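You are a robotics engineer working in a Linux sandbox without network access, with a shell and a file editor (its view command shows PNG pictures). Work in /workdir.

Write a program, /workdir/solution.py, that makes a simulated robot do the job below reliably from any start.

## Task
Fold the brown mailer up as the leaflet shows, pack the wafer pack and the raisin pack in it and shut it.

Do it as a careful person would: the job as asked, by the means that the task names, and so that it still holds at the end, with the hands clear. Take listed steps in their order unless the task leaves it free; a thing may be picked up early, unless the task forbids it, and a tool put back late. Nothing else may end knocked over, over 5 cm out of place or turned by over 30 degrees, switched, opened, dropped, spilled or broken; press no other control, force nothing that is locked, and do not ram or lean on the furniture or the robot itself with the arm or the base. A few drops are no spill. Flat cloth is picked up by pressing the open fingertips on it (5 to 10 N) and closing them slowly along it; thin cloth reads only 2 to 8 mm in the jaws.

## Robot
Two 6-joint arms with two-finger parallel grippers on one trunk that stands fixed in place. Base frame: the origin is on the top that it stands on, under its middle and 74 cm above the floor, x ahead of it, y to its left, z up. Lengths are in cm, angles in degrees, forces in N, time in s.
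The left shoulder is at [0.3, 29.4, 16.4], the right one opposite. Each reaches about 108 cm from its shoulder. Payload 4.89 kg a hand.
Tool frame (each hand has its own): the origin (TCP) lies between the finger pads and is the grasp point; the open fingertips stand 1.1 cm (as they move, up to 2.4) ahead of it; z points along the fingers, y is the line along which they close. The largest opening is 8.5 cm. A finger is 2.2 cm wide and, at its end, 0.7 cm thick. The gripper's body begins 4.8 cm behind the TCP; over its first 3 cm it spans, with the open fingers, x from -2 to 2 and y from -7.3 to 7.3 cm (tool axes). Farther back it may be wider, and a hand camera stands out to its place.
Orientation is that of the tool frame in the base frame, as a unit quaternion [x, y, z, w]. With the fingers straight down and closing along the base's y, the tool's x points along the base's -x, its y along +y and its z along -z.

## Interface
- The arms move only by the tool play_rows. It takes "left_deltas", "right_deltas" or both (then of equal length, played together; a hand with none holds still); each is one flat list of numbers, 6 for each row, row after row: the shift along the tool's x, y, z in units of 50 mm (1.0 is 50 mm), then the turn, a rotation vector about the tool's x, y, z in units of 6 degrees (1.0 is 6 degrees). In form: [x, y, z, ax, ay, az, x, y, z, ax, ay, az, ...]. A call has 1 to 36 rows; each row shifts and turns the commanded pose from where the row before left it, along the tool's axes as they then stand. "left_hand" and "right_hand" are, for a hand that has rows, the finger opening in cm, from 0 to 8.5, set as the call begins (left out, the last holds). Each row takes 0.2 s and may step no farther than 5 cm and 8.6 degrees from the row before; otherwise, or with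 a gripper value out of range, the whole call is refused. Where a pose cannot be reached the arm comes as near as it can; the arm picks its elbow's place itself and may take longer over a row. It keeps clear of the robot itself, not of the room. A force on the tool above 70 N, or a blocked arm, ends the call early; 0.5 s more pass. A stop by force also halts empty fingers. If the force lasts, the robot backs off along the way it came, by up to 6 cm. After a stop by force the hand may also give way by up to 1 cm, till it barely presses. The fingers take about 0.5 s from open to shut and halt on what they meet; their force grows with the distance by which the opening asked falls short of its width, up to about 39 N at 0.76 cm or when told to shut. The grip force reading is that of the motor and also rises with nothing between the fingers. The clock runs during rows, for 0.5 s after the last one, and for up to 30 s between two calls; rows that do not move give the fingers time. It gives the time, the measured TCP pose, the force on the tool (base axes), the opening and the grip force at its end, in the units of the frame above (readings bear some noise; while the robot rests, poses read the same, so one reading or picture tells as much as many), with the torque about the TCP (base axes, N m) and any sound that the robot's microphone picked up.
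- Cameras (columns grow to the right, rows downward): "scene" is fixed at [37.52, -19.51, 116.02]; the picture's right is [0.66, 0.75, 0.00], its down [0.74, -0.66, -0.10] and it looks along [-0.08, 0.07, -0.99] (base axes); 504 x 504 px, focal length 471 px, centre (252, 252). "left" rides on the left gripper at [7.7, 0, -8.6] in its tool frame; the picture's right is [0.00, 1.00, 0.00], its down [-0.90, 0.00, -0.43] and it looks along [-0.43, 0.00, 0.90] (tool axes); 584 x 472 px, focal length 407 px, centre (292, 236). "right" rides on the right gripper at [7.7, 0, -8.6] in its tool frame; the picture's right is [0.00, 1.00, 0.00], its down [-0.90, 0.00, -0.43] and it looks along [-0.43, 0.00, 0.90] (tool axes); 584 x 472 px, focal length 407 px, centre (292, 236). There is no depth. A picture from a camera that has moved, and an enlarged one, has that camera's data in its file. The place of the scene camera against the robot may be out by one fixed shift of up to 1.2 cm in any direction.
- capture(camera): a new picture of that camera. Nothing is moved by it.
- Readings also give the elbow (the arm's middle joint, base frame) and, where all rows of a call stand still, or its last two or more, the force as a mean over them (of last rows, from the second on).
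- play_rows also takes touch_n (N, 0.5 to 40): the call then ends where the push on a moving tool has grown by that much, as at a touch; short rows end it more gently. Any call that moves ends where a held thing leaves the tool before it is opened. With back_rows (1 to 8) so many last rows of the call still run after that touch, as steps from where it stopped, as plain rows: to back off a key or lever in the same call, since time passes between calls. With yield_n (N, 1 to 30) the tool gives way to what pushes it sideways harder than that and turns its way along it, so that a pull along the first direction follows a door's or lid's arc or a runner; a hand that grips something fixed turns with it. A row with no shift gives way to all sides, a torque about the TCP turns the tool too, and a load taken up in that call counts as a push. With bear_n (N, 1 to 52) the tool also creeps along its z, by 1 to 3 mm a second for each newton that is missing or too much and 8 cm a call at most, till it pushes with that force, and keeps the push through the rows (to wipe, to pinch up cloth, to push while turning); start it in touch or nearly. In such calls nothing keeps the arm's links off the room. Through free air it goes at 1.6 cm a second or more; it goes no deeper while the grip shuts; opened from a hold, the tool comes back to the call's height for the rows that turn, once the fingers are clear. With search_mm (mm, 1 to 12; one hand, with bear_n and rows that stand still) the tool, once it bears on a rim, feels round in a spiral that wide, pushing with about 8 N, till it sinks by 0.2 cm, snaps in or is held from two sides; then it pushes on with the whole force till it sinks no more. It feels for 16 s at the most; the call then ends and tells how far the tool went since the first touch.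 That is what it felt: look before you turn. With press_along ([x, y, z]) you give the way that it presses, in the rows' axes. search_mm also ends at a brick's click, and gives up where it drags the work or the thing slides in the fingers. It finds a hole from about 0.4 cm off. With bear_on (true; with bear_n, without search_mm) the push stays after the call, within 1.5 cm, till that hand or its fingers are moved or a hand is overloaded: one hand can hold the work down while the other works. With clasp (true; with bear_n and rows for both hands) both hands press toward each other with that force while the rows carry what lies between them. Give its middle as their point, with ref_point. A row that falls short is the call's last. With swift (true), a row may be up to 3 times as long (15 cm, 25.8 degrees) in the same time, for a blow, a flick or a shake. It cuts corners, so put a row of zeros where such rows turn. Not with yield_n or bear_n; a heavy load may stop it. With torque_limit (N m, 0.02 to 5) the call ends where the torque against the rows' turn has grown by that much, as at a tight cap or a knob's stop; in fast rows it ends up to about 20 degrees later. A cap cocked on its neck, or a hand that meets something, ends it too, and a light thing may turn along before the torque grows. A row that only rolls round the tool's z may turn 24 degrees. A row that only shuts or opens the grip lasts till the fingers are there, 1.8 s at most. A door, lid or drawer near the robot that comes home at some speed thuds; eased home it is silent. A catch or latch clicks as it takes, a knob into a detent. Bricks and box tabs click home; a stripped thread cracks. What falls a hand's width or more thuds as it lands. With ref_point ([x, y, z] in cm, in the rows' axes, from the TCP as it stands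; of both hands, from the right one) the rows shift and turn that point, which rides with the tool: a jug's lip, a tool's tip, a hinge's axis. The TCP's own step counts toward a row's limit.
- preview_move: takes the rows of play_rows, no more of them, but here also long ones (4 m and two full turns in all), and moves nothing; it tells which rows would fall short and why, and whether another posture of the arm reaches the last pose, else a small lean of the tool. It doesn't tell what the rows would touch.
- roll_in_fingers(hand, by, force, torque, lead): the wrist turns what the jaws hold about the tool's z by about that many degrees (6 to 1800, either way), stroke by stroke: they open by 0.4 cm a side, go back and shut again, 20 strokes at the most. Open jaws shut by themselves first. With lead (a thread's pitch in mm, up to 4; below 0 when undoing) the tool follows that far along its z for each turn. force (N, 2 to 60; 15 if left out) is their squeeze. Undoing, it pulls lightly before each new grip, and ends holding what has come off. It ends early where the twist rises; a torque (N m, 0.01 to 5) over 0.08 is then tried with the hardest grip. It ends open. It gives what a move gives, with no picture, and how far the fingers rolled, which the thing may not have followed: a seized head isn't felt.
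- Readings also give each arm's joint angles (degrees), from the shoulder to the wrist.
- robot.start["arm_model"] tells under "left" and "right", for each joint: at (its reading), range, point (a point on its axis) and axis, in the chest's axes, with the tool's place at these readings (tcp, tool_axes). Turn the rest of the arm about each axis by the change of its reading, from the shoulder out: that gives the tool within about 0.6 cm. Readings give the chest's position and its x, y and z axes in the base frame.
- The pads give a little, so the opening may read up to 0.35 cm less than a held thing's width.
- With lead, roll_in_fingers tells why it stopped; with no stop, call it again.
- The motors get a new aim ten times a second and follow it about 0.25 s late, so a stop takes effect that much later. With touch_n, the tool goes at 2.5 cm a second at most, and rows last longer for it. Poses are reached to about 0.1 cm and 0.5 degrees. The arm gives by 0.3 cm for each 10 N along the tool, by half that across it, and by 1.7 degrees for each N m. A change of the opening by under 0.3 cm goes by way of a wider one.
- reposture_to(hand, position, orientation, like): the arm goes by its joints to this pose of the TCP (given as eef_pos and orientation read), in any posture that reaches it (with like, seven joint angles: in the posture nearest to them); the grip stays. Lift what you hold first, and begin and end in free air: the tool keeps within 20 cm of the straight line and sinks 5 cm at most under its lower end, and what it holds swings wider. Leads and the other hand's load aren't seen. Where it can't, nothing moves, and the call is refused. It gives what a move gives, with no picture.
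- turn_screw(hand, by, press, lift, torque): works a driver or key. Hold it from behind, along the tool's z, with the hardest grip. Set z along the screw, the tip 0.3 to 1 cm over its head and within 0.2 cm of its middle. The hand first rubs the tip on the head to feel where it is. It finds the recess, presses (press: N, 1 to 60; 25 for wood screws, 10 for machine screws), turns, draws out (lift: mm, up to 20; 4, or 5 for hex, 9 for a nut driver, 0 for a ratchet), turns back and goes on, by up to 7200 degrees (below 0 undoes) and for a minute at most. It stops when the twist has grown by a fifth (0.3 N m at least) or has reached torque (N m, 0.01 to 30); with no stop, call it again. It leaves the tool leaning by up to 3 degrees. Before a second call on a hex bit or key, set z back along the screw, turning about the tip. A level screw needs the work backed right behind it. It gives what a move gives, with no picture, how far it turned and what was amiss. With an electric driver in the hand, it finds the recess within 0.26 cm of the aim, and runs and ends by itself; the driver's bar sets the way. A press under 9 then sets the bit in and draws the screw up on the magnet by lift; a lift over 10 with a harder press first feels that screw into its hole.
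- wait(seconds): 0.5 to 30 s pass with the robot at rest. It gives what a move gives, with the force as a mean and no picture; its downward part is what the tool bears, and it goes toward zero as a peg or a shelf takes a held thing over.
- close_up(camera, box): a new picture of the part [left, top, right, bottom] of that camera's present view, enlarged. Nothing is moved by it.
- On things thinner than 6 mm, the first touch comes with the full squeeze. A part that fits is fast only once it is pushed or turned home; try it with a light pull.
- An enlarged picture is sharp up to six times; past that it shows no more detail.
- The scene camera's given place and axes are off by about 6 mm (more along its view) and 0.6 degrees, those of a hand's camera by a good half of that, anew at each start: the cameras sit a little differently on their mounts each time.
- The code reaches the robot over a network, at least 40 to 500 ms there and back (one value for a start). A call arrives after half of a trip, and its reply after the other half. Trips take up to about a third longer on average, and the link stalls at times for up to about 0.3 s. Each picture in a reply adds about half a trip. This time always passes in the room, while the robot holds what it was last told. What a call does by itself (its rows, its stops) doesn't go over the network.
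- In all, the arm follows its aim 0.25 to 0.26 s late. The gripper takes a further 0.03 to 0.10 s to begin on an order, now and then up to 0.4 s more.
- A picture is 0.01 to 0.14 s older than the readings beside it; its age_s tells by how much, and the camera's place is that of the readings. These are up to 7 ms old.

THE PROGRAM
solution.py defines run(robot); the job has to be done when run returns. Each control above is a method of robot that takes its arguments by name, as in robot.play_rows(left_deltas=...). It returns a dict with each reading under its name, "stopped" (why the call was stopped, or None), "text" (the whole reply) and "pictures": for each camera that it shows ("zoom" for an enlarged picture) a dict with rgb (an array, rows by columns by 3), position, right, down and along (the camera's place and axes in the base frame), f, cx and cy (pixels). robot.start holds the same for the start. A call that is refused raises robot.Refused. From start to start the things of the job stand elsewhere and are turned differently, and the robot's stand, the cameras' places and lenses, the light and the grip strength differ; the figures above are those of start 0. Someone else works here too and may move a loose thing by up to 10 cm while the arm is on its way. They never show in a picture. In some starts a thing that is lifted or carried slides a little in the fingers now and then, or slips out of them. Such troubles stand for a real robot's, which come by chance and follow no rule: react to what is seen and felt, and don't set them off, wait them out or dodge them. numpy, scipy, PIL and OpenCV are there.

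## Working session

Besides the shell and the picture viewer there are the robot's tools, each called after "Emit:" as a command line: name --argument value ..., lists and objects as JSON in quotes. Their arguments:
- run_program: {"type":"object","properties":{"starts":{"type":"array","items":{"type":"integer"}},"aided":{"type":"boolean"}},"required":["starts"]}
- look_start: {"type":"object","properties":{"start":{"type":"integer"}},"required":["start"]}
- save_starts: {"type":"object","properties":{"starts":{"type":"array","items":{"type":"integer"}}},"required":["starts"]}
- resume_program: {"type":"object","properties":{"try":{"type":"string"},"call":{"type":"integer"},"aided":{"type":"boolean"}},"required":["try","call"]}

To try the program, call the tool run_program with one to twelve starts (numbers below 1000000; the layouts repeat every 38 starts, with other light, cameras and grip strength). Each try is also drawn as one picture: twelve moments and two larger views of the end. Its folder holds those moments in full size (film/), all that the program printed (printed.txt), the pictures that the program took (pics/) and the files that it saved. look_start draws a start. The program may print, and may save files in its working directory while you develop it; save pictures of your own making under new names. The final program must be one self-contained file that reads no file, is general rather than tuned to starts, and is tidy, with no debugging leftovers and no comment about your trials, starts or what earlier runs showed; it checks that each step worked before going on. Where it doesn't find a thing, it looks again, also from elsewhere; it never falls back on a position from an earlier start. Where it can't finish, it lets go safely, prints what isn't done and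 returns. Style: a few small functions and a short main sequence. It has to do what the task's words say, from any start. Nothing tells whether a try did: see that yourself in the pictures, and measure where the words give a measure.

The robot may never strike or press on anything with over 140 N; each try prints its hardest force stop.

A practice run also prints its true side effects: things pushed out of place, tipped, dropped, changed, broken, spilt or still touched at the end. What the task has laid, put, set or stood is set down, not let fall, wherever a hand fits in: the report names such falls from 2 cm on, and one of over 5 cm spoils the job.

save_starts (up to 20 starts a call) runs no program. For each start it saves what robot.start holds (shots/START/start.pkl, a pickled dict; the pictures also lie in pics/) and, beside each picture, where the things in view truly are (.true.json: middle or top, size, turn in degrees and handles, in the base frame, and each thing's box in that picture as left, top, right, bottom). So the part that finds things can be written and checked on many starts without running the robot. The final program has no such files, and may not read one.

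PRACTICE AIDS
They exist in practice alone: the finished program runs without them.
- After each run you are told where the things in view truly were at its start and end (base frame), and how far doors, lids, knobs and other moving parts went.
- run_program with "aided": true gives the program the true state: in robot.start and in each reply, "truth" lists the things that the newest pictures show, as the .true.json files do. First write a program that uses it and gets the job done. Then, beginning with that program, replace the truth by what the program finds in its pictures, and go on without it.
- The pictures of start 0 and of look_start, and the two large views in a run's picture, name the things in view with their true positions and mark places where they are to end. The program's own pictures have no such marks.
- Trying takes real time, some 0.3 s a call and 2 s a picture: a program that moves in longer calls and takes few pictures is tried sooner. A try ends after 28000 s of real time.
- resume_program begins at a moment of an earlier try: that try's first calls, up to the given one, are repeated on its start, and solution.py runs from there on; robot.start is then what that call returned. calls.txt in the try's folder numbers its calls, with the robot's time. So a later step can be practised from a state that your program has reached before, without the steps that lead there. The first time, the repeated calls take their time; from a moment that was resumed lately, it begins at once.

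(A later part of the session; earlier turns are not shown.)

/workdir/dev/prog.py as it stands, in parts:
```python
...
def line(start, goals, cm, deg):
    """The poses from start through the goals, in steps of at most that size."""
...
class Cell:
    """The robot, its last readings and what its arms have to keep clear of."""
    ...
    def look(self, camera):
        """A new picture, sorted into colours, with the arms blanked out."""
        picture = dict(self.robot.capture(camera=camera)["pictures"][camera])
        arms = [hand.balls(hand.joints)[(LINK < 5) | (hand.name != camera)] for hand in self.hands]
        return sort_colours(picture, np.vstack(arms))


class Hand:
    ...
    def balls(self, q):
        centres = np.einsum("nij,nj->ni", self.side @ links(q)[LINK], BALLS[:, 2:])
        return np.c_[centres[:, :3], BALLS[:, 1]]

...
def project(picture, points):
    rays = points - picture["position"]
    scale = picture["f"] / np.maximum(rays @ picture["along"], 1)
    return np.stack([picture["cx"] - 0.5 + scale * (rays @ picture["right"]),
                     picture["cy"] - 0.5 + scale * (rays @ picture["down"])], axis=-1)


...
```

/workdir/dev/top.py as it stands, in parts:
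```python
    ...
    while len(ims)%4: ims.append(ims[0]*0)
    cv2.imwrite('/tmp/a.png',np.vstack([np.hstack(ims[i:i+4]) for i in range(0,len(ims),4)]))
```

Emit:
run_program --starts '[5,12]' --aided true

```text
start 5: the program ran to its end; ended at 736 s after 372 calls; force stops 0; side effects: none; picture: runs/076_start5/film.png
truly, at the start (base frame, cm): brown mailer middle [29.7, -0.6, 0.2], turned 94.0 degrees; wafer pack middle [29.3, -33.9, 0.9], turned 156.0 degrees; brown mailer inside top [29.3, -0.7, 0.3], turned 94.0 degrees; raisin pack middle [23.6, 42.6, 0.9], turned -154.0 degrees; brown mailer right front ear middle [37.5, 11.4, 0.2], turned to -0.0 degrees (shut 90.0, open 0.0); brown mailer right inner wall middle [28.3, 18.7, 0.2], turned to 0.0 degrees (shut 90.0, open 0.0); brown mailer right wall top middle [28.6, 15.3, 0.2], turned to 0.0 degrees (shut 90.0, open 0.0); brown mailer left front ear middle [39.1, -11.5, 0.2], turned to -0.0 degrees (shut 90.0, open 0.0); brown mailer right outer wall middle [28.8, 11.8, 0.2], turned to -0.0 degrees (shut 90.0, open 0.0); brown mailer front wall middle [38.4, 0.0, 0.2], turned to 0.0 degrees (shut 90.0, open 0.0); brown mailer left inner wall middle [31.0, -20.0, 0.2], turned to 0.0 degrees (shut 90.0, open 0.0); brown mailer left wall top middle [30.8, -16.6, 0.2], turned to 0.0 degrees (shut 90.0, open 0.0); brown mailer left outer wall middle [30.6, -13.1, 0.2], turned to -0.0 degrees (shut 90.0, open 0.0); brown mailer right back ear middle [20.2, 10.2, 0.2], turned to 0.0 degrees (shut 90.0, open 0.0)
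truly, at the end (base frame, cm): brown mailer middle [24.9, 4.1, 0.2], turned 65.0 degrees; wafer pack middle [22.8, 5.0, 1.2], turned -114.0 degrees; brown mailer inside top [24.6, 4.3, 0.3], turned 65.0 degrees; raisin pack middle [26.5, 3.2, 1.2], turned -115.0 degrees; brown mailer right wall top middle [28.7, 12.3, 6.5], turned to 87.5 degrees (shut 90.0, open 0.0); brown mailer right back ear middle [25.6, 13.7, 3.4], turned to 89.4 degrees (shut 90.0, open 0.0); brown mailer right outer wall middle [28.9, 12.6, 3.3], turned to 89.5 degrees (shut 90.0, open 0.0); brown mailer right lid wing middle [27.6, 11.5, 4.2], turned to 98.1 degrees (shut 90.0, open 0.0); brown mailer right inner wall middle [28.6, 11.9, 3.4], turned to 91.9 degrees (shut 90.0, open 0.0); brown mailer right front ear middle [31.9, 10.8, 3.4], turned to 89.4 degrees (shut 90.0, open 0.0); brown mailer lid middle [24.2, 4.4, 6.5], turned to 95.3 degrees (shut 90.0, open 0.0)
truly, parts that move: brown mailer right front ear turns from 90 (shut) to 0 (open) degrees: -0 at the start, -72.4 to 157.9 on the way, 89.4 at the end; brown mailer right inner wall turns from 90 (shut) to 0 (open) degrees: 0 at the start, 0 to 133.8 on the way, 91.9 at the end; brown mailer right wall top turns from 90 (shut) to 0 (open) degrees: 0 at the start, -0.1 to 89.5 on the way, 87.5 at the end; brown mailer left front ear turns from 90 (shut) to 0 (open) degrees: -0 at the start, -72.4 to 151.7 on the way, 89.5 at the end; brown mailer right outer wall turns from 90 (shut) to 0 (open) degrees: -0 at the start, -0 to 90.5 on the way, 89.5 at the end; brown mailer front wall turns from 90 (shut) to 0 (open) degrees: 0 at the start, 0 to 161 on the way, 84.2 at the end; brown mailer left inner wall turns from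 90 (shut) to 0 (open) degrees: 0 at the start, 0 to 132 on the way, 99.5 at the end; brown mailer left wall top turns from 90 (shut) to 0 (open) degrees: 0 at the start, -1.4 to 81.2 on the way, 79.7 at the end
[1-15] 22s fetch>find_blank M(29.7,-0.6,0.2,94) W(29.3,-33.9,0.9,156) R(23.6,42.6,0.9,-154)
[16-17] 22s fetch>find_pack
[18-96] 160s fetch>drag_blank W(28.0,-45.6,0.9,-180) R(28.0,45.8,0.9,-90) M(26.9,16.0,0.2,84) fw=46
[97-104] 175s fetch>find_blank
[105-137] 251s raise_back_wall M(27.3,16.1,0.2,84) tf=2 lid=-14 bw=86 lbe=-26
[138-151] 283s raise_front_wall Leaf(-18.0,2.1,13.3,96) rbe=-26 fw=94 lfe=-36 rfe=-36
[152-153] 287s rest
[154-158] 302s hold
[159-170] 333s fold_side>fold_ears lbe=89 bw=81 lfe=84 fw=81
[171-190] 371s fold_side>roll_side M(27.5,16.1,0.2,84) liw=122 lwt=57 low=90 lfe=89
[191-206] 392s fold_side>seat_tabs lwt=81 liw=99 fw=82 bw=82
[207-213] 413s take_over M(27.4,16.1,0.2,85) lid=-16
[214-216] 421s slide_box M(26.9,-15.9,0.3,89)
[217-228] 451s fold_side>fold_ears rbe=89 rfe=88
[229-248] 491s fold_side>roll_side M(27.0,-15.9,0.2,89) riw=126 rwt=46 row=90 fw=84
[249-265] 515s fold_side>seat_tabs rwt=90 M(27.0,-15.9,0.2,90) bw=84 riw=90 rfe=90
[266-267] 520s rest M(27.0,-16.0,0.2,89)
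[268-271] 528s slide_box M(26.9,-7.0,0.3,50)
[272-279] 549s fold_wing rlw=98 lid=-18
[280-289] 574s fold_tuck_flap M(27.1,-7.0,0.2,50) lid=-18 tf=61
[290-297] 589s take_over
[298-300] 597s slide_box M(27.1,7.0,0.2,130)
[301-308] 618s fold_wing llw=99 lid=-19
[309-310] 624s make_way
[311-312] 630s slide_box M(25.0,4.0,0.5,65 tilt1)
[313-314] 632s back_off M(24.9,4.0,0.2,65) rwt=88
[315-316] 637s pack_box>make_way
[317-330] 660s pack_box>put_in W(25.0,3.9,1.2,-115)
[331-335] 670s pack_box>push_back W(22.8,5.0,1.2,-115)
[336-351] 696s pack_box>put_in R(26.5,3.1,1.3,-115)
[352-353] 700s pack_box>make_way
[354-368] 728s shut lfe=91 lbe=91 tf=83 lid=95 W(22.8,5.0,1.2,-114)
[369-372] 736s make_way

start 12: the program ran to its end; ended at 185 s after 87 calls; force stops 0; side effects: mailer is still touched; mailer front is still touched; picture: runs/076_start12/film.png
truly, at the start (base frame, cm): brown mailer middle [17.0, 4.3, 0.2], turned 89.0 degrees; wafer pack middle [26.9, -27.5, 0.9], turned 26.0 degrees; brown mailer inside top [16.6, 4.3, 0.3], turned 89.0 degrees; raisin pack middle [17.8, 36.5, 0.9], turned 130.0 degrees; brown mailer left front ear middle [25.5, -7.3, 0.2], turned to -0.0 degrees (shut 90.0, open 0.0)
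truly, at the end (base frame, cm): brown mailer middle [16.8, 4.2, 0.2], turned 90.0 degrees; wafer pack middle [28.0, -45.4, 0.9], turned 0.0 degrees; brown mailer inside top [16.4, 4.2, 0.3], turned 90.0 degrees; raisin pack middle [28.1, 45.8, 0.9], turned -90.0 degrees; brown mailer right front ear middle [25.4, 15.8, 0.2], turned to 0.0 degrees (shut 90.0, open 0.0); brown mailer front wall middle [25.6, 4.3, 0.2], turned to 0.0 degrees (shut 90.0, open 0.0); brown mailer left outer wall middle [16.9, -8.3, 0.2], turned to 0.0 degrees (shut 90.0, open 0.0); brown mailer left front ear middle [25.5, -7.2, 0.2], turned to 0.0 degrees (shut 90.0, open 0.0); brown mailer right outer wall middle [16.7, 16.7, 0.2], turned to 0.7 degrees (shut 90.0, open 0.0); brown mailer back wall middle [8.0, 4.2, 0.2], turned to 0.0 degrees (shut 90.0, open 0.0); brown mailer left back ear middle [8.2, -7.3, 0.2], turned to 0.0 degrees (shut 90.0, open 0.0); brown mailer right wall top middle [16.7, 20.2, 0.2], turned to -0.1 degrees (shut 90.0, open 0.0); brown mailer left inner wall middle [16.9, -15.2, 0.2], turned to -0.0 degrees (shut 90.0, open 0.0); brown mailer right inner wall middle [16.7, 23.6, 0.3], turned to -0.0 degrees (shut 90.0, open 0.0); brown mailer right back ear middle [8.1, 15.7, 0.2], turned to 0.0 degrees (shut 90.0, open 0.0); brown mailer lid middle [-0.7, 4.1, 0.2], turned to -0.1 degrees (shut 90.0, open 0.0)
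truly, parts that move: brown mailer left front ear turns from 90 (shut) to 0 (open) degrees: -0 at the start, -0 to -0 on the way, 0 at the end; brown mailer right front ear turns from 90 (shut) to 0 (open) degrees: -0 at the start, -0 to -0 on the way, 0 at the end; brown mailer right inner wall turns from 90 (shut) to 0 (open) degrees: 0 at the start, 0 to 0 on the way, -0 at the end; brown mailer right wall top turns from 90 (shut) to 0 (open) degrees: 0 at the start, -0.1 to 0 on the way, -0.1 at the end; brown mailer right outer wall turns from 90 (shut) to 0 (open) degrees: -0 at the start, -0 to 0.7 on the way, 0.7 at the end; brown mailer front wall turns from 90 (shut) to 0 (open) degrees: 0 at the start, 0 to 0.4 on the way, 0 at the end; brown mailer right back ear turns from 90 (shut) to 0 (open) degrees: 0 at the start, 0 to 0 on the way, 0 at the end; brown mailer back wall turns from 90 (shut) to 0 (open) degrees: -0 at the start, -0 to 0.1 on the way, 0 at the end
[1-15] 27s fetch>find_blank M(17.0,4.3,0.2,89) W(26.9,-27.5,0.9,26) R(17.8,36.5,0.9,130)
   ! 20 ['view', 'travel'] the left upper arm leant on something, up to 145 N | stopped in row 14 (left hand): the arm was blocked (upper arm on something outside); the commanded pose is now the measured one
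   ! 23 ['view', 'travel'] the right upper arm leant on something, up to 108 N | stopped in row 14 (right hand): the arm was blocked (upper arm on something outside); the commanded pose is now the measured one
   ! 24 ['make_way', 'travel'] the right upper arm leant on something, up to 14 N
[16-28] 63s fetch>find_pack
FAILED Failure('a flap could not be lifted') @ run:1106>fetch:802>drag_blank:768>scoop:687
[29-87] 184s fetch>drag_blank W(28.0,-45.4,0.9,0) R(28.0,45.8,0.9,-90) M(16.8,4.2,0.2,90)
```

```bash
cd /workdir; ls runs | tail -3; cat solution.py; sed -n 18,140p runs/076_start12/log.txt | cut -c1-190
```

```text
075_start5
076_start12
076_start5
import sys; sys.path.insert(0,'/workdir/dev')
import trace_dev
def run(robot): trace_dev.traced(robot,trace_dev.prog.run,None)
    = fit 17.09,4.34,89.22,-0.06 
    = measure_blank 17.00,4.34,89.04 
    = find_blank 17.00,4.34,89.04 
16 fetch>find_pack capture scene  | 
    = spot_pack 26.96,-26.45,26.22 True
17 fetch>find_pack capture scene  | 
    = spot_pack None 
18 make_way>travel   r:33.7,-36.1,35.9 F-0,-0,0 o8.51 | 
19 make_way>travel   r:34.0,-36.0,36.0 F-0,0,0 o8.51 | 
20 view>travel   l:10.0,27.6,33.8 F1,-0,-0 o8.53 | !! the left upper arm leant on something, up to 145 N | stopped in row 14 (left hand): the arm was blocked (upper arm on something outside)
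21 make_way>travel   l:34.2,36.1,36.2 F0,0,1 o8.53 | 
22 make_way>travel   l:34.0,36.0,36.0 F-0,-0,0 o8.53 | 
23 view>travel   r:8.9,-27.7,33.6 F1,0,1 o8.51 | !! the right upper arm leant on something, up to 108 N | stopped in row 14 (right hand): the arm was blocked (upper arm on something outside)
24 make_way>travel   r:33.9,-36.0,36.1 F-1,0,-0 o8.51 | !! the right upper arm leant on something, up to 14 N
25 make_way>travel   r:34.0,-36.0,36.0 F-0,0,1 o8.51 | 
26 view>travel   l:30.4,39.0,31.9 F-0,-1,-0 o8.53 | 
27 view>travel   l:30.6,39.0,31.8 F-0,-0,1 o8.53 | 
28 find_pack>view capture left  | 
    = spot_pack 17.79,36.14,130.37 True
29 fetch>drag_blank capture scene  | 
    = fit 17.15,5.34,89.84,-1.85 
30 move_pack>find_pack capture scene  | 
    = spot_pack 27.00,-26.49,26.41 True
31 make_way>travel   l:34.0,36.0,36.0 F-0,-1,-0 o8.53 | 
32 make_way>travel   l:34.0,36.0,36.0 F0,0,0 o8.53 | 
33 pick>travel   r:30.2,-25.0,14.0 F0,-1,0 o8.51 | 
34 pick>travel   r:30.1,-24.9,13.5 F1,-1,0 o8.51 | 
35 move_pack>pick capture right  | 
    = spot_pack 26.97,-27.48,26.07 True
36 move_pack>pick   r:28.2,-26.8,5.7 F-0,-0,0 o8.51 | 
37 move_pack>pick   r:27.5,-27.2,2.9 F-0,-0,0 o8.51 | 
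38 pick>grip   r:27.5,-27.2,2.9 F0,0,0 o3.94 | 
39 lay>carry   r:28.6,-45.6,5.9 F0,-0,0 o3.94 | W(28.0,-45.6,4.0,0) 
40 lay>carry   r:28.7,-45.5,3.9 F0,-1,-0 o3.94 | W(28.1,-45.5,1.9,0) 
41 lay>carry   r:28.6,-45.4,2.9 F0,1,1 o3.94 | W(28.0,-45.4,0.9,0) !! touch 6
42 back_off>grip   r:28.6,-45.4,2.9 F-0,-0,-0 o8.53 | 
43 lay>back_off   r:30.3,-45.4,9.8 F1,0,0 o8.53 | 
44 make_way>travel   r:34.1,-35.9,36.1 F0,0,-1 o8.53 | 
45 make_way>travel   r:34.0,-36.0,36.0 F0,1,1 o8.53 | 
46 move_pack>find_pack capture scene  | 
    = spot_pack 17.14,37.22,130.40 True
47 pick>travel   l:22.8,30.4,14.1 F-1,0,-0 o8.53 | 
48 pick>travel   l:22.9,30.5,10.8 F1,0,0 o8.53 | 
49 move_pack>pick capture left  | 
    = spot_pack 17.59,36.71,130.18 True
50 move_pack>pick   l:19.9,34.0,5.0 F0,-1,-0 o8.53 | 
51 move_pack>pick   l:18.6,35.7,2.8 F-0,-0,0 o8.53 | 
52 pick>grip   l:18.6,35.7,2.8 F-1,0,-0 o4.19 | 
53 lay>carry   l:28.0,47.0,5.6 F2,0,0 o4.19 | R(28.0,45.8,3.8,-90) 
54 lay>carry   l:27.9,47.0,3.8 F-0,-0,-0 o4.19 | R(28.0,45.7,1.9,-90) 
55 lay>carry   l:28.0,47.1,2.7 F-0,1,-0 o4.19 | R(28.0,45.8,0.9,-90) !! touch 6
56 back_off>grip   l:28.1,47.0,2.8 F-0,0,0 o8.54 | 
57 lay>back_off   l:28.0,51.8,8.0 F1,0,0 o8.54 | 
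58 make_way>travel   l:34.1,36.1,36.2 F0,0,-0 o8.54 | 
59 make_way>travel   l:34.0,36.0,36.0 F0,0,-0 o8.54 | 
60 hold>travel   r:19.0,-0.3,14.1 F-1,0,1 o8.53 | 
61 hold>travel   r:18.5,-0.3,2.3 F-0,1,1 o8.53 | 
62 hold>press   r:18.6,-0.3,1.8 F-2,-1,9 o8.54 | 
63 hold>press   r:18.6,-0.3,1.7 F-4,-1,39 o8.54 | 
64 fetch>drag_blank capture scene  | 
    = fit 17.15,5.19,89.12,-1.70 
65 land>travel   l:27.3,10.3,14.0 F0,-0,-1 o5.01 | 
66 land>travel   l:27.0,10.1,3.4 F0,0,1 o5.01 | 
67 scoop>land   l:26.9,10.1,2.9 F1,1,-0 o5.01 | 
68 scoop>land   l:26.9,10.1,2.4 F0,1,0 o5.01 | !! touch 7
    = land 6.72,-0.01 
69 drag_blank>scoop   l:26.9,10.1,2.4 F-0,1,3 o5.01 | 
70 drag_blank>scoop   l:26.7,10.1,2.4 F2,-0,-1 o5.04 | !! touch 5
71 drag_blank>scoop   l:26.5,10.2,2.4 F10,1,-1 o5.14 | 
72 drag_blank>scoop   l:26.3,10.2,2.4 F14,5,-1 o5.17 | M(16.8,4.2,0.2,90) 
73 drag_blank>scoop   l:25.9,10.2,2.6 F4,2,7 o5.08 | 
74 land>travel   l:27.2,10.2,3.6 F0,-0,1 o5.01 | 
75 land>travel   l:27.2,10.2,3.5 F-0,0,-1 o5.01 | 
76 scoop>land   l:27.1,10.1,3.0 F-1,0,-0 o5.01 | 
77 scoop>land   l:27.2,10.1,2.4 F0,-0,1 o5.01 | !! touch 7
    = land 6.72,0.01 
78 drag_blank>scoop   l:27.2,10.1,2.4 F0,0,0 o5.01 | 
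79 drag_blank>scoop   l:26.3,10.1,2.5 F0,1,2 o5.03 | !! touch 9
80 drag_blank>scoop   l:26.0,10.1,2.6 F4,0,6 o5.1 | 
81 land>travel   l:27.2,10.0,3.4 F-0,-0,1 o5.02 | 
82 land>travel   l:27.2,10.2,3.6 F0,-1,0 o5.02 | 
83 scoop>land   l:27.1,10.2,3.1 F-0,-0,0 o5.02 | 
84 scoop>land   l:27.2,10.2,2.4 F0,0,-0 o5.02 | !! touch 9
    = land 6.72,-0.02 
85 drag_blank>scoop   l:27.2,10.2,2.4 F-0,1,1 o5.02 | 
86 drag_blank>scoop   l:26.3,10.2,2.5 F-0,2,3 o5.05 | !! touch 10
87 drag_blank>scoop   l:26.0,10.2,2.6 F2,1,5 o5.05 | 
```

View /workdir/runs/076_start5/film.png

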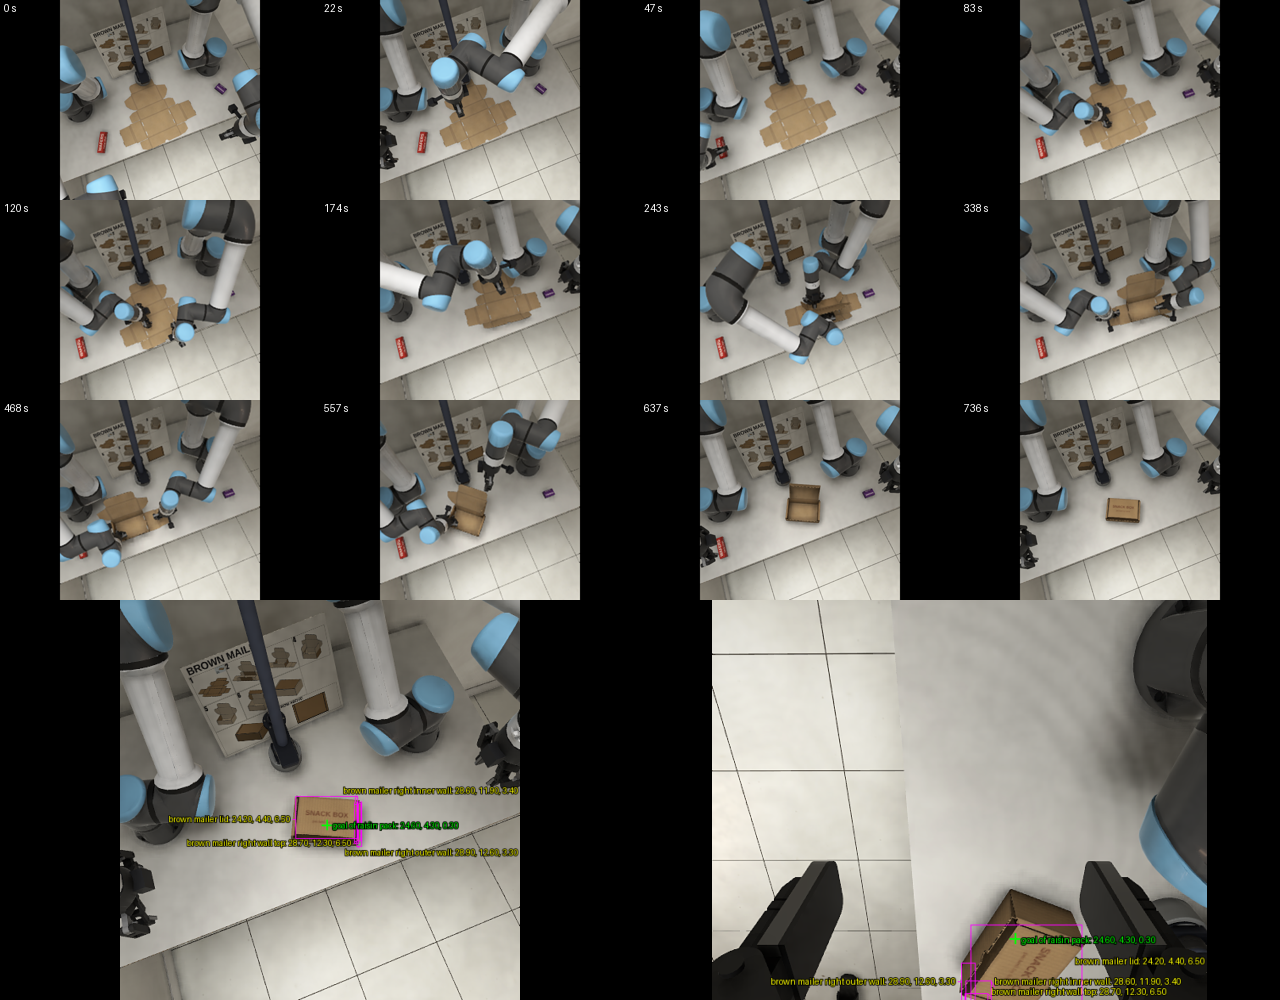

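View /workdir/runs/076_start12/film.png

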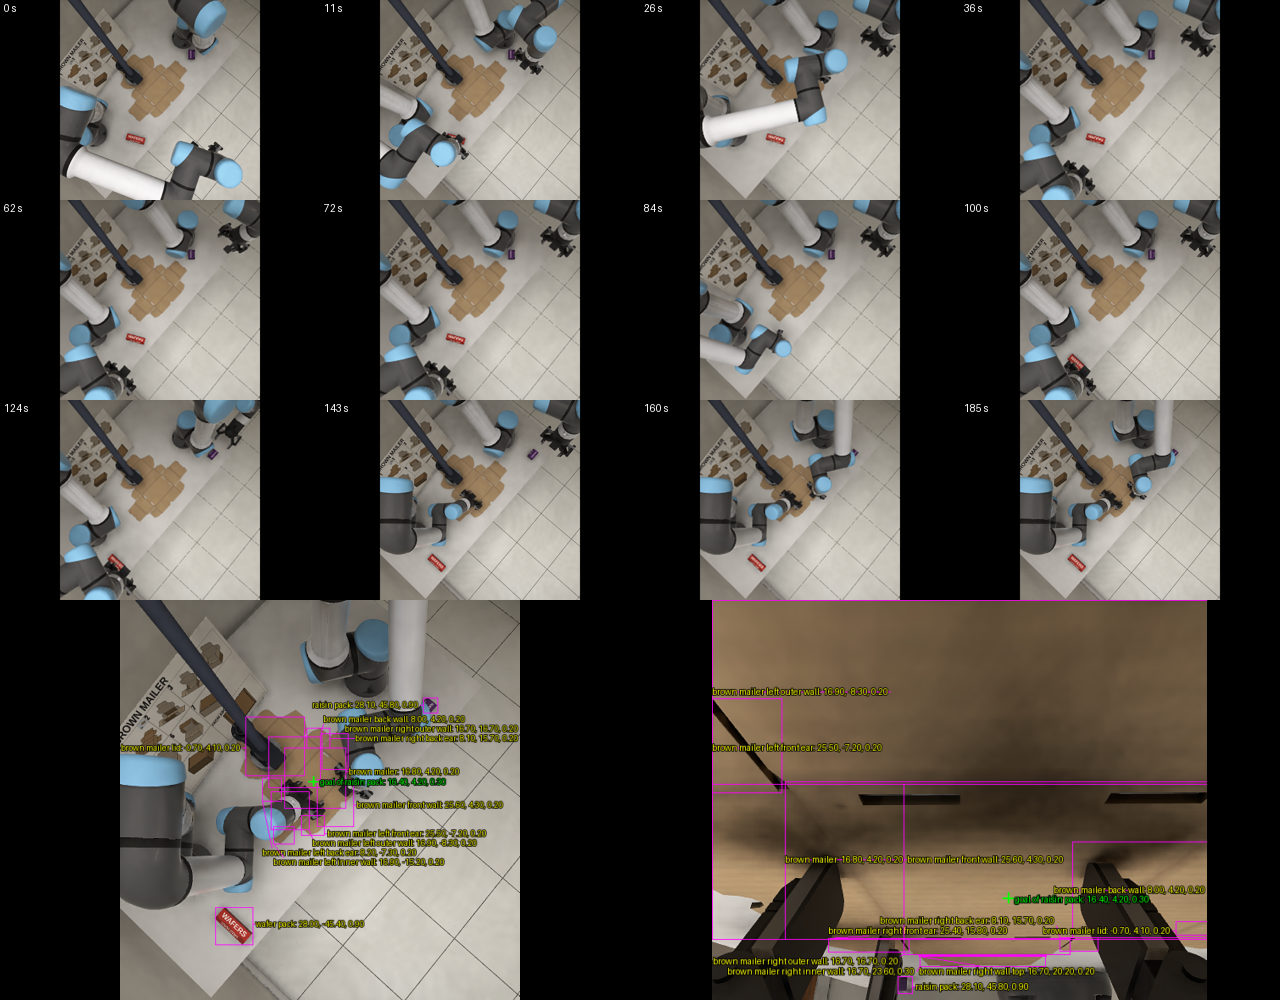

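```bash
cd /workdir; cat > /tmp/e.py <<'E'
import sys,pickle; sys.path.insert(0,'/workdir/dev')
from prog import *
np.set_printoptions(precision=1,suppress=True,linewidth=160)
for run in sys.argv[1:]:
    rec=pickle.load(open(f'/workdir/runs/{run}/replies.pkl','rb'))
    class R: start=rec[0][2]
    cell=Cell(R); ext=[]
    for i,(n,k,r) in enumerate(rec):
        if 'left_eef_pos' not in r: continue
        cell.reading=r
        for h in cell.hands:
            B=h.balls(h.joints); ext.append(((B[:,0]-B[:,3]).min(),i,h.name,(B[:,0]+B[:,3]).max()))
            if 'leant' in r.get('text','') and h.name+'_deltas' in k: print(i,h.name,r[h.name+'_elbow'],r[h.name+'_joint angles'],'xmin',ext[-1][0],B[np.argmin(B[:,0]-B[:,3])])
    print(run,sorted(set((round(a,1),h) for a,i,h,_ in ext))[:8],'max',max(e[3] for e in ext))
E
python /tmp/e.py 076_start12 076_start5; grep -n "scoop\|land" runs/076_start5/log.txt | sed -n 1,45p | cut -c1-150
```

```text
20 left [-30.23, 48.26, 37.82] [10.9, -59.7, 0.0, 118.6, 58.4, 90.1, -0.2] xmin -38.361509571535194 [-32.9  34.4  37.7   5.5]
23 right [-30.74, -48.81, 36.92] [11.3, -61.2, 0.0, 118.8, 57.2, 89.9, 5.0] xmin -38.93669684053704 [-33.4 -35.   36.8   5.5]
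24 right [-16.15, -34.95, 51.9] [-15.9, -33.1, 0.0, 110.9, 78.0, 90.0, -106.2] xmin -21.058118667469287 [-15.6 -33.1  52.    5.5]
076_start12 [(np.float64(-38.9), 'right'), (np.float64(-38.4), 'left'), (np.float64(-24.5), 'left'), (np.float64(-24.4), 'left'), (np.float64(-24.4), 'right'), (np.float64(-24.3), 'right'), (np.float64(-21.3), 'right'), (np.float64(-21.1), 'right')] max 60.41240893436861
076_start5 [(np.float64(-27.0), 'left'), (np.float64(-26.3), 'left'), (np.float64(-25.4), 'right'), (np.float64(-24.9), 'right'), (np.float64(-24.7), 'right'), (np.float64(-24.6), 'left'), (np.float64(-24.6), 'right'), (np.float64(-24.5), 'left')] max 68.71637046600678
67:54 land>travel   l:39.4,6.0,14.2 F1,2,0 o5.04 | 
68:55 land>travel   l:39.3,5.9,3.3 F1,0,-0 o5.04 | 
69:56 scoop>land   l:39.4,5.9,2.9 F-1,0,-0 o5.04 | 
70:57 scoop>land   l:39.4,5.9,2.4 F0,0,-0 o5.04 | !! touch 6
71:    = land 6.72,0.00 
72:58 drag_blank>scoop   l:39.4,5.9,2.4 F1,-1,0 o5.04 | 
73:59 drag_blank>scoop   l:39.4,5.9,2.4 F1,0,0 o5.04 | !! touch 4
74:60 drag_blank>scoop   l:39.2,5.9,2.3 F10,1,1 o5.15 | 
75:61 drag_blank>scoop   l:39.1,5.9,2.3 F13,1,2 o5.29 | 
76:62 drag_blank>scoop   l:38.6,5.9,2.4 F11,3,0 o5.2 | 
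77:63 drag_blank>scoop   l:38.5,6.0,2.4 F14,5,0 o5.26 | M(29.6,-0.6,0.2,95) 
78:64 drag_blank>scoop   l:34.8,5.6,7.8 F-0,-1,-0 o5.04 | fw=22 
79:65 drag_blank>scoop   l:39.4,5.8,4.9 F-0,1,0 o5.04 | 
80:66 land>travel   l:39.2,5.8,3.5 F1,1,0 o5.04 | 
81:67 land>travel   l:39.3,5.9,3.6 F-0,0,-1 o5.04 | 
82:68 scoop>land   l:39.3,5.9,3.1 F0,0,0 o5.04 | 
83:69 scoop>land   l:39.3,6.0,2.5 F-1,-0,1 o5.04 | fw=15 !! touch 8
84:70 scoop>land   l:39.3,6.0,3.1 F0,0,-0 o5.04 | 
85:71 scoop>land   l:39.7,6.0,3.0 F-1,-0,-0 o5.04 | 
86:72 scoop>land   l:39.8,6.0,2.6 F-1,0,1 o5.04 | fw=13 !! touch 6
87:73 scoop>land   l:39.7,6.1,3.0 F-0,0,-0 o5.04 | fw=16 
88:74 scoop>land   l:40.1,6.0,2.9 F-0,-0,0 o5.04 | 
89:75 scoop>land   l:40.1,6.1,2.6 F1,1,2 o5.04 | fw=12 !! touch 7
90:76 scoop>land   l:40.1,6.1,3.0 F-0,0,0 o5.04 | fw=16 
91:77 scoop>land   l:40.5,6.1,3.0 F-0,-0,0 o5.04 | 
92:78 scoop>land   l:40.6,6.2,2.6 F-1,1,2 o5.04 | fw=10 !! touch 7
93:79 scoop>land   l:40.5,6.0,3.0 F0,-0,-1 o5.04 | fw=16 
94:80 scoop>land   l:40.9,6.1,3.0 F-1,-1,-0 o5.04 | 
95:81 scoop>land   l:41.0,6.1,2.5 F-0,-0,2 o5.04 | fw=7 !! touch 9
96:    = land 8.32,0.09 
97:82 drag_blank>scoop   l:40.9,6.1,2.5 F1,-0,2 o5.04 | 
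98:83 drag_blank>scoop   l:39.0,6.0,2.4 F-0,-1,2 o5.04 | fw=12 
99:84 drag_blank>scoop   l:38.5,6.0,2.4 F0,2,3 o5.04 | fw=16 
100:85 drag_blank>scoop   l:38.2,6.0,2.4 F8,-0,2 o5.17 | 
101:86 drag_blank>scoop   l:38.0,6.0,2.6 F15,2,6 o5.28 | fw=18 
102:87 drag_blank>scoop   l:34.4,5.7,7.8 F3,0,-0 o5.09 | fw=72 
103:88 drag_blank>scoop   l:37.6,5.9,2.8 F-0,0,-1 o5.04 | fw=33 
129:110 land>travel   l:0.3,15.7,14.1 F-0,0,0 o4.97 | 
130:111 land>travel   l:0.2,15.5,3.3 F0,0,0 o4.97 | 
131:112 scoop>land   l:0.1,15.5,2.9 F1,0,0 o4.97 | 
132:113 scoop>land   l:0.0,15.6,2.4 F0,-0,1 o4.97 | !! touch 8
133:    = land 6.16,-0.01 
134:114 raise_back_wall>scoop   l:0.0,15.6,2.4 F1,1,3 o4.97 | 
135:115 raise_back_wall>scoop   l:0.1,15.5,2.4 F-1,0,1 o4.97 | !! touch 3
136:116 raise_back_wall>scoop   l:0.5,15.5,2.4 F-3,0,2 o5.04 | 
```

```bash
cd /workdir; cat > /tmp/floor3.py <<'E'
import sys,pickle; sys.path.insert(0,'/workdir/dev')
from prog import *
ims=[]; K=2.0
for s in sys.argv[1:]:
    d=pickle.load(open(f'/workdir/shots/{s}/start.pkl','rb'))
    ys=np.arange(75,-75,-1/K); xs=np.arange(70,-50,-1/K)
    G=np.stack([*np.meshgrid(xs,ys,indexing='ij'),np.full((len(xs),len(ys)),0)],-1)
    p=d['pictures']['scene']; p={k:np.array(v) for k,v in p.items()}
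    im=cv2.remap(p['rgb'],project(p,G).astype(np.float32),None,cv2.INTER_CUBIC)[...,::-1].copy()
    for x in (-30,-40,40,60): cv2.line(im,(0,int((70-x)*K)),(im.shape[1],int((70-x)*K)),(0,0,255) if x in(-30,40) else (255,0,0),1)
    cv2.putText(im,s,(4,16),0,0.6,(0,255,0),2); ims.append(im)
while len(ims)%6: ims.append(ims[0]*0)
cv2.imwrite('/tmp/a.png',np.vstack([np.hstack(ims[i:i+6]) for i in range(0,len(ims),6)]))
E
python /tmp/floor3.py 0 4 5 7 11 12 13 15 20 21 22 24 25 26 29 30 31 34 3 18 33 35 36 37
```

```text
(no output)
```

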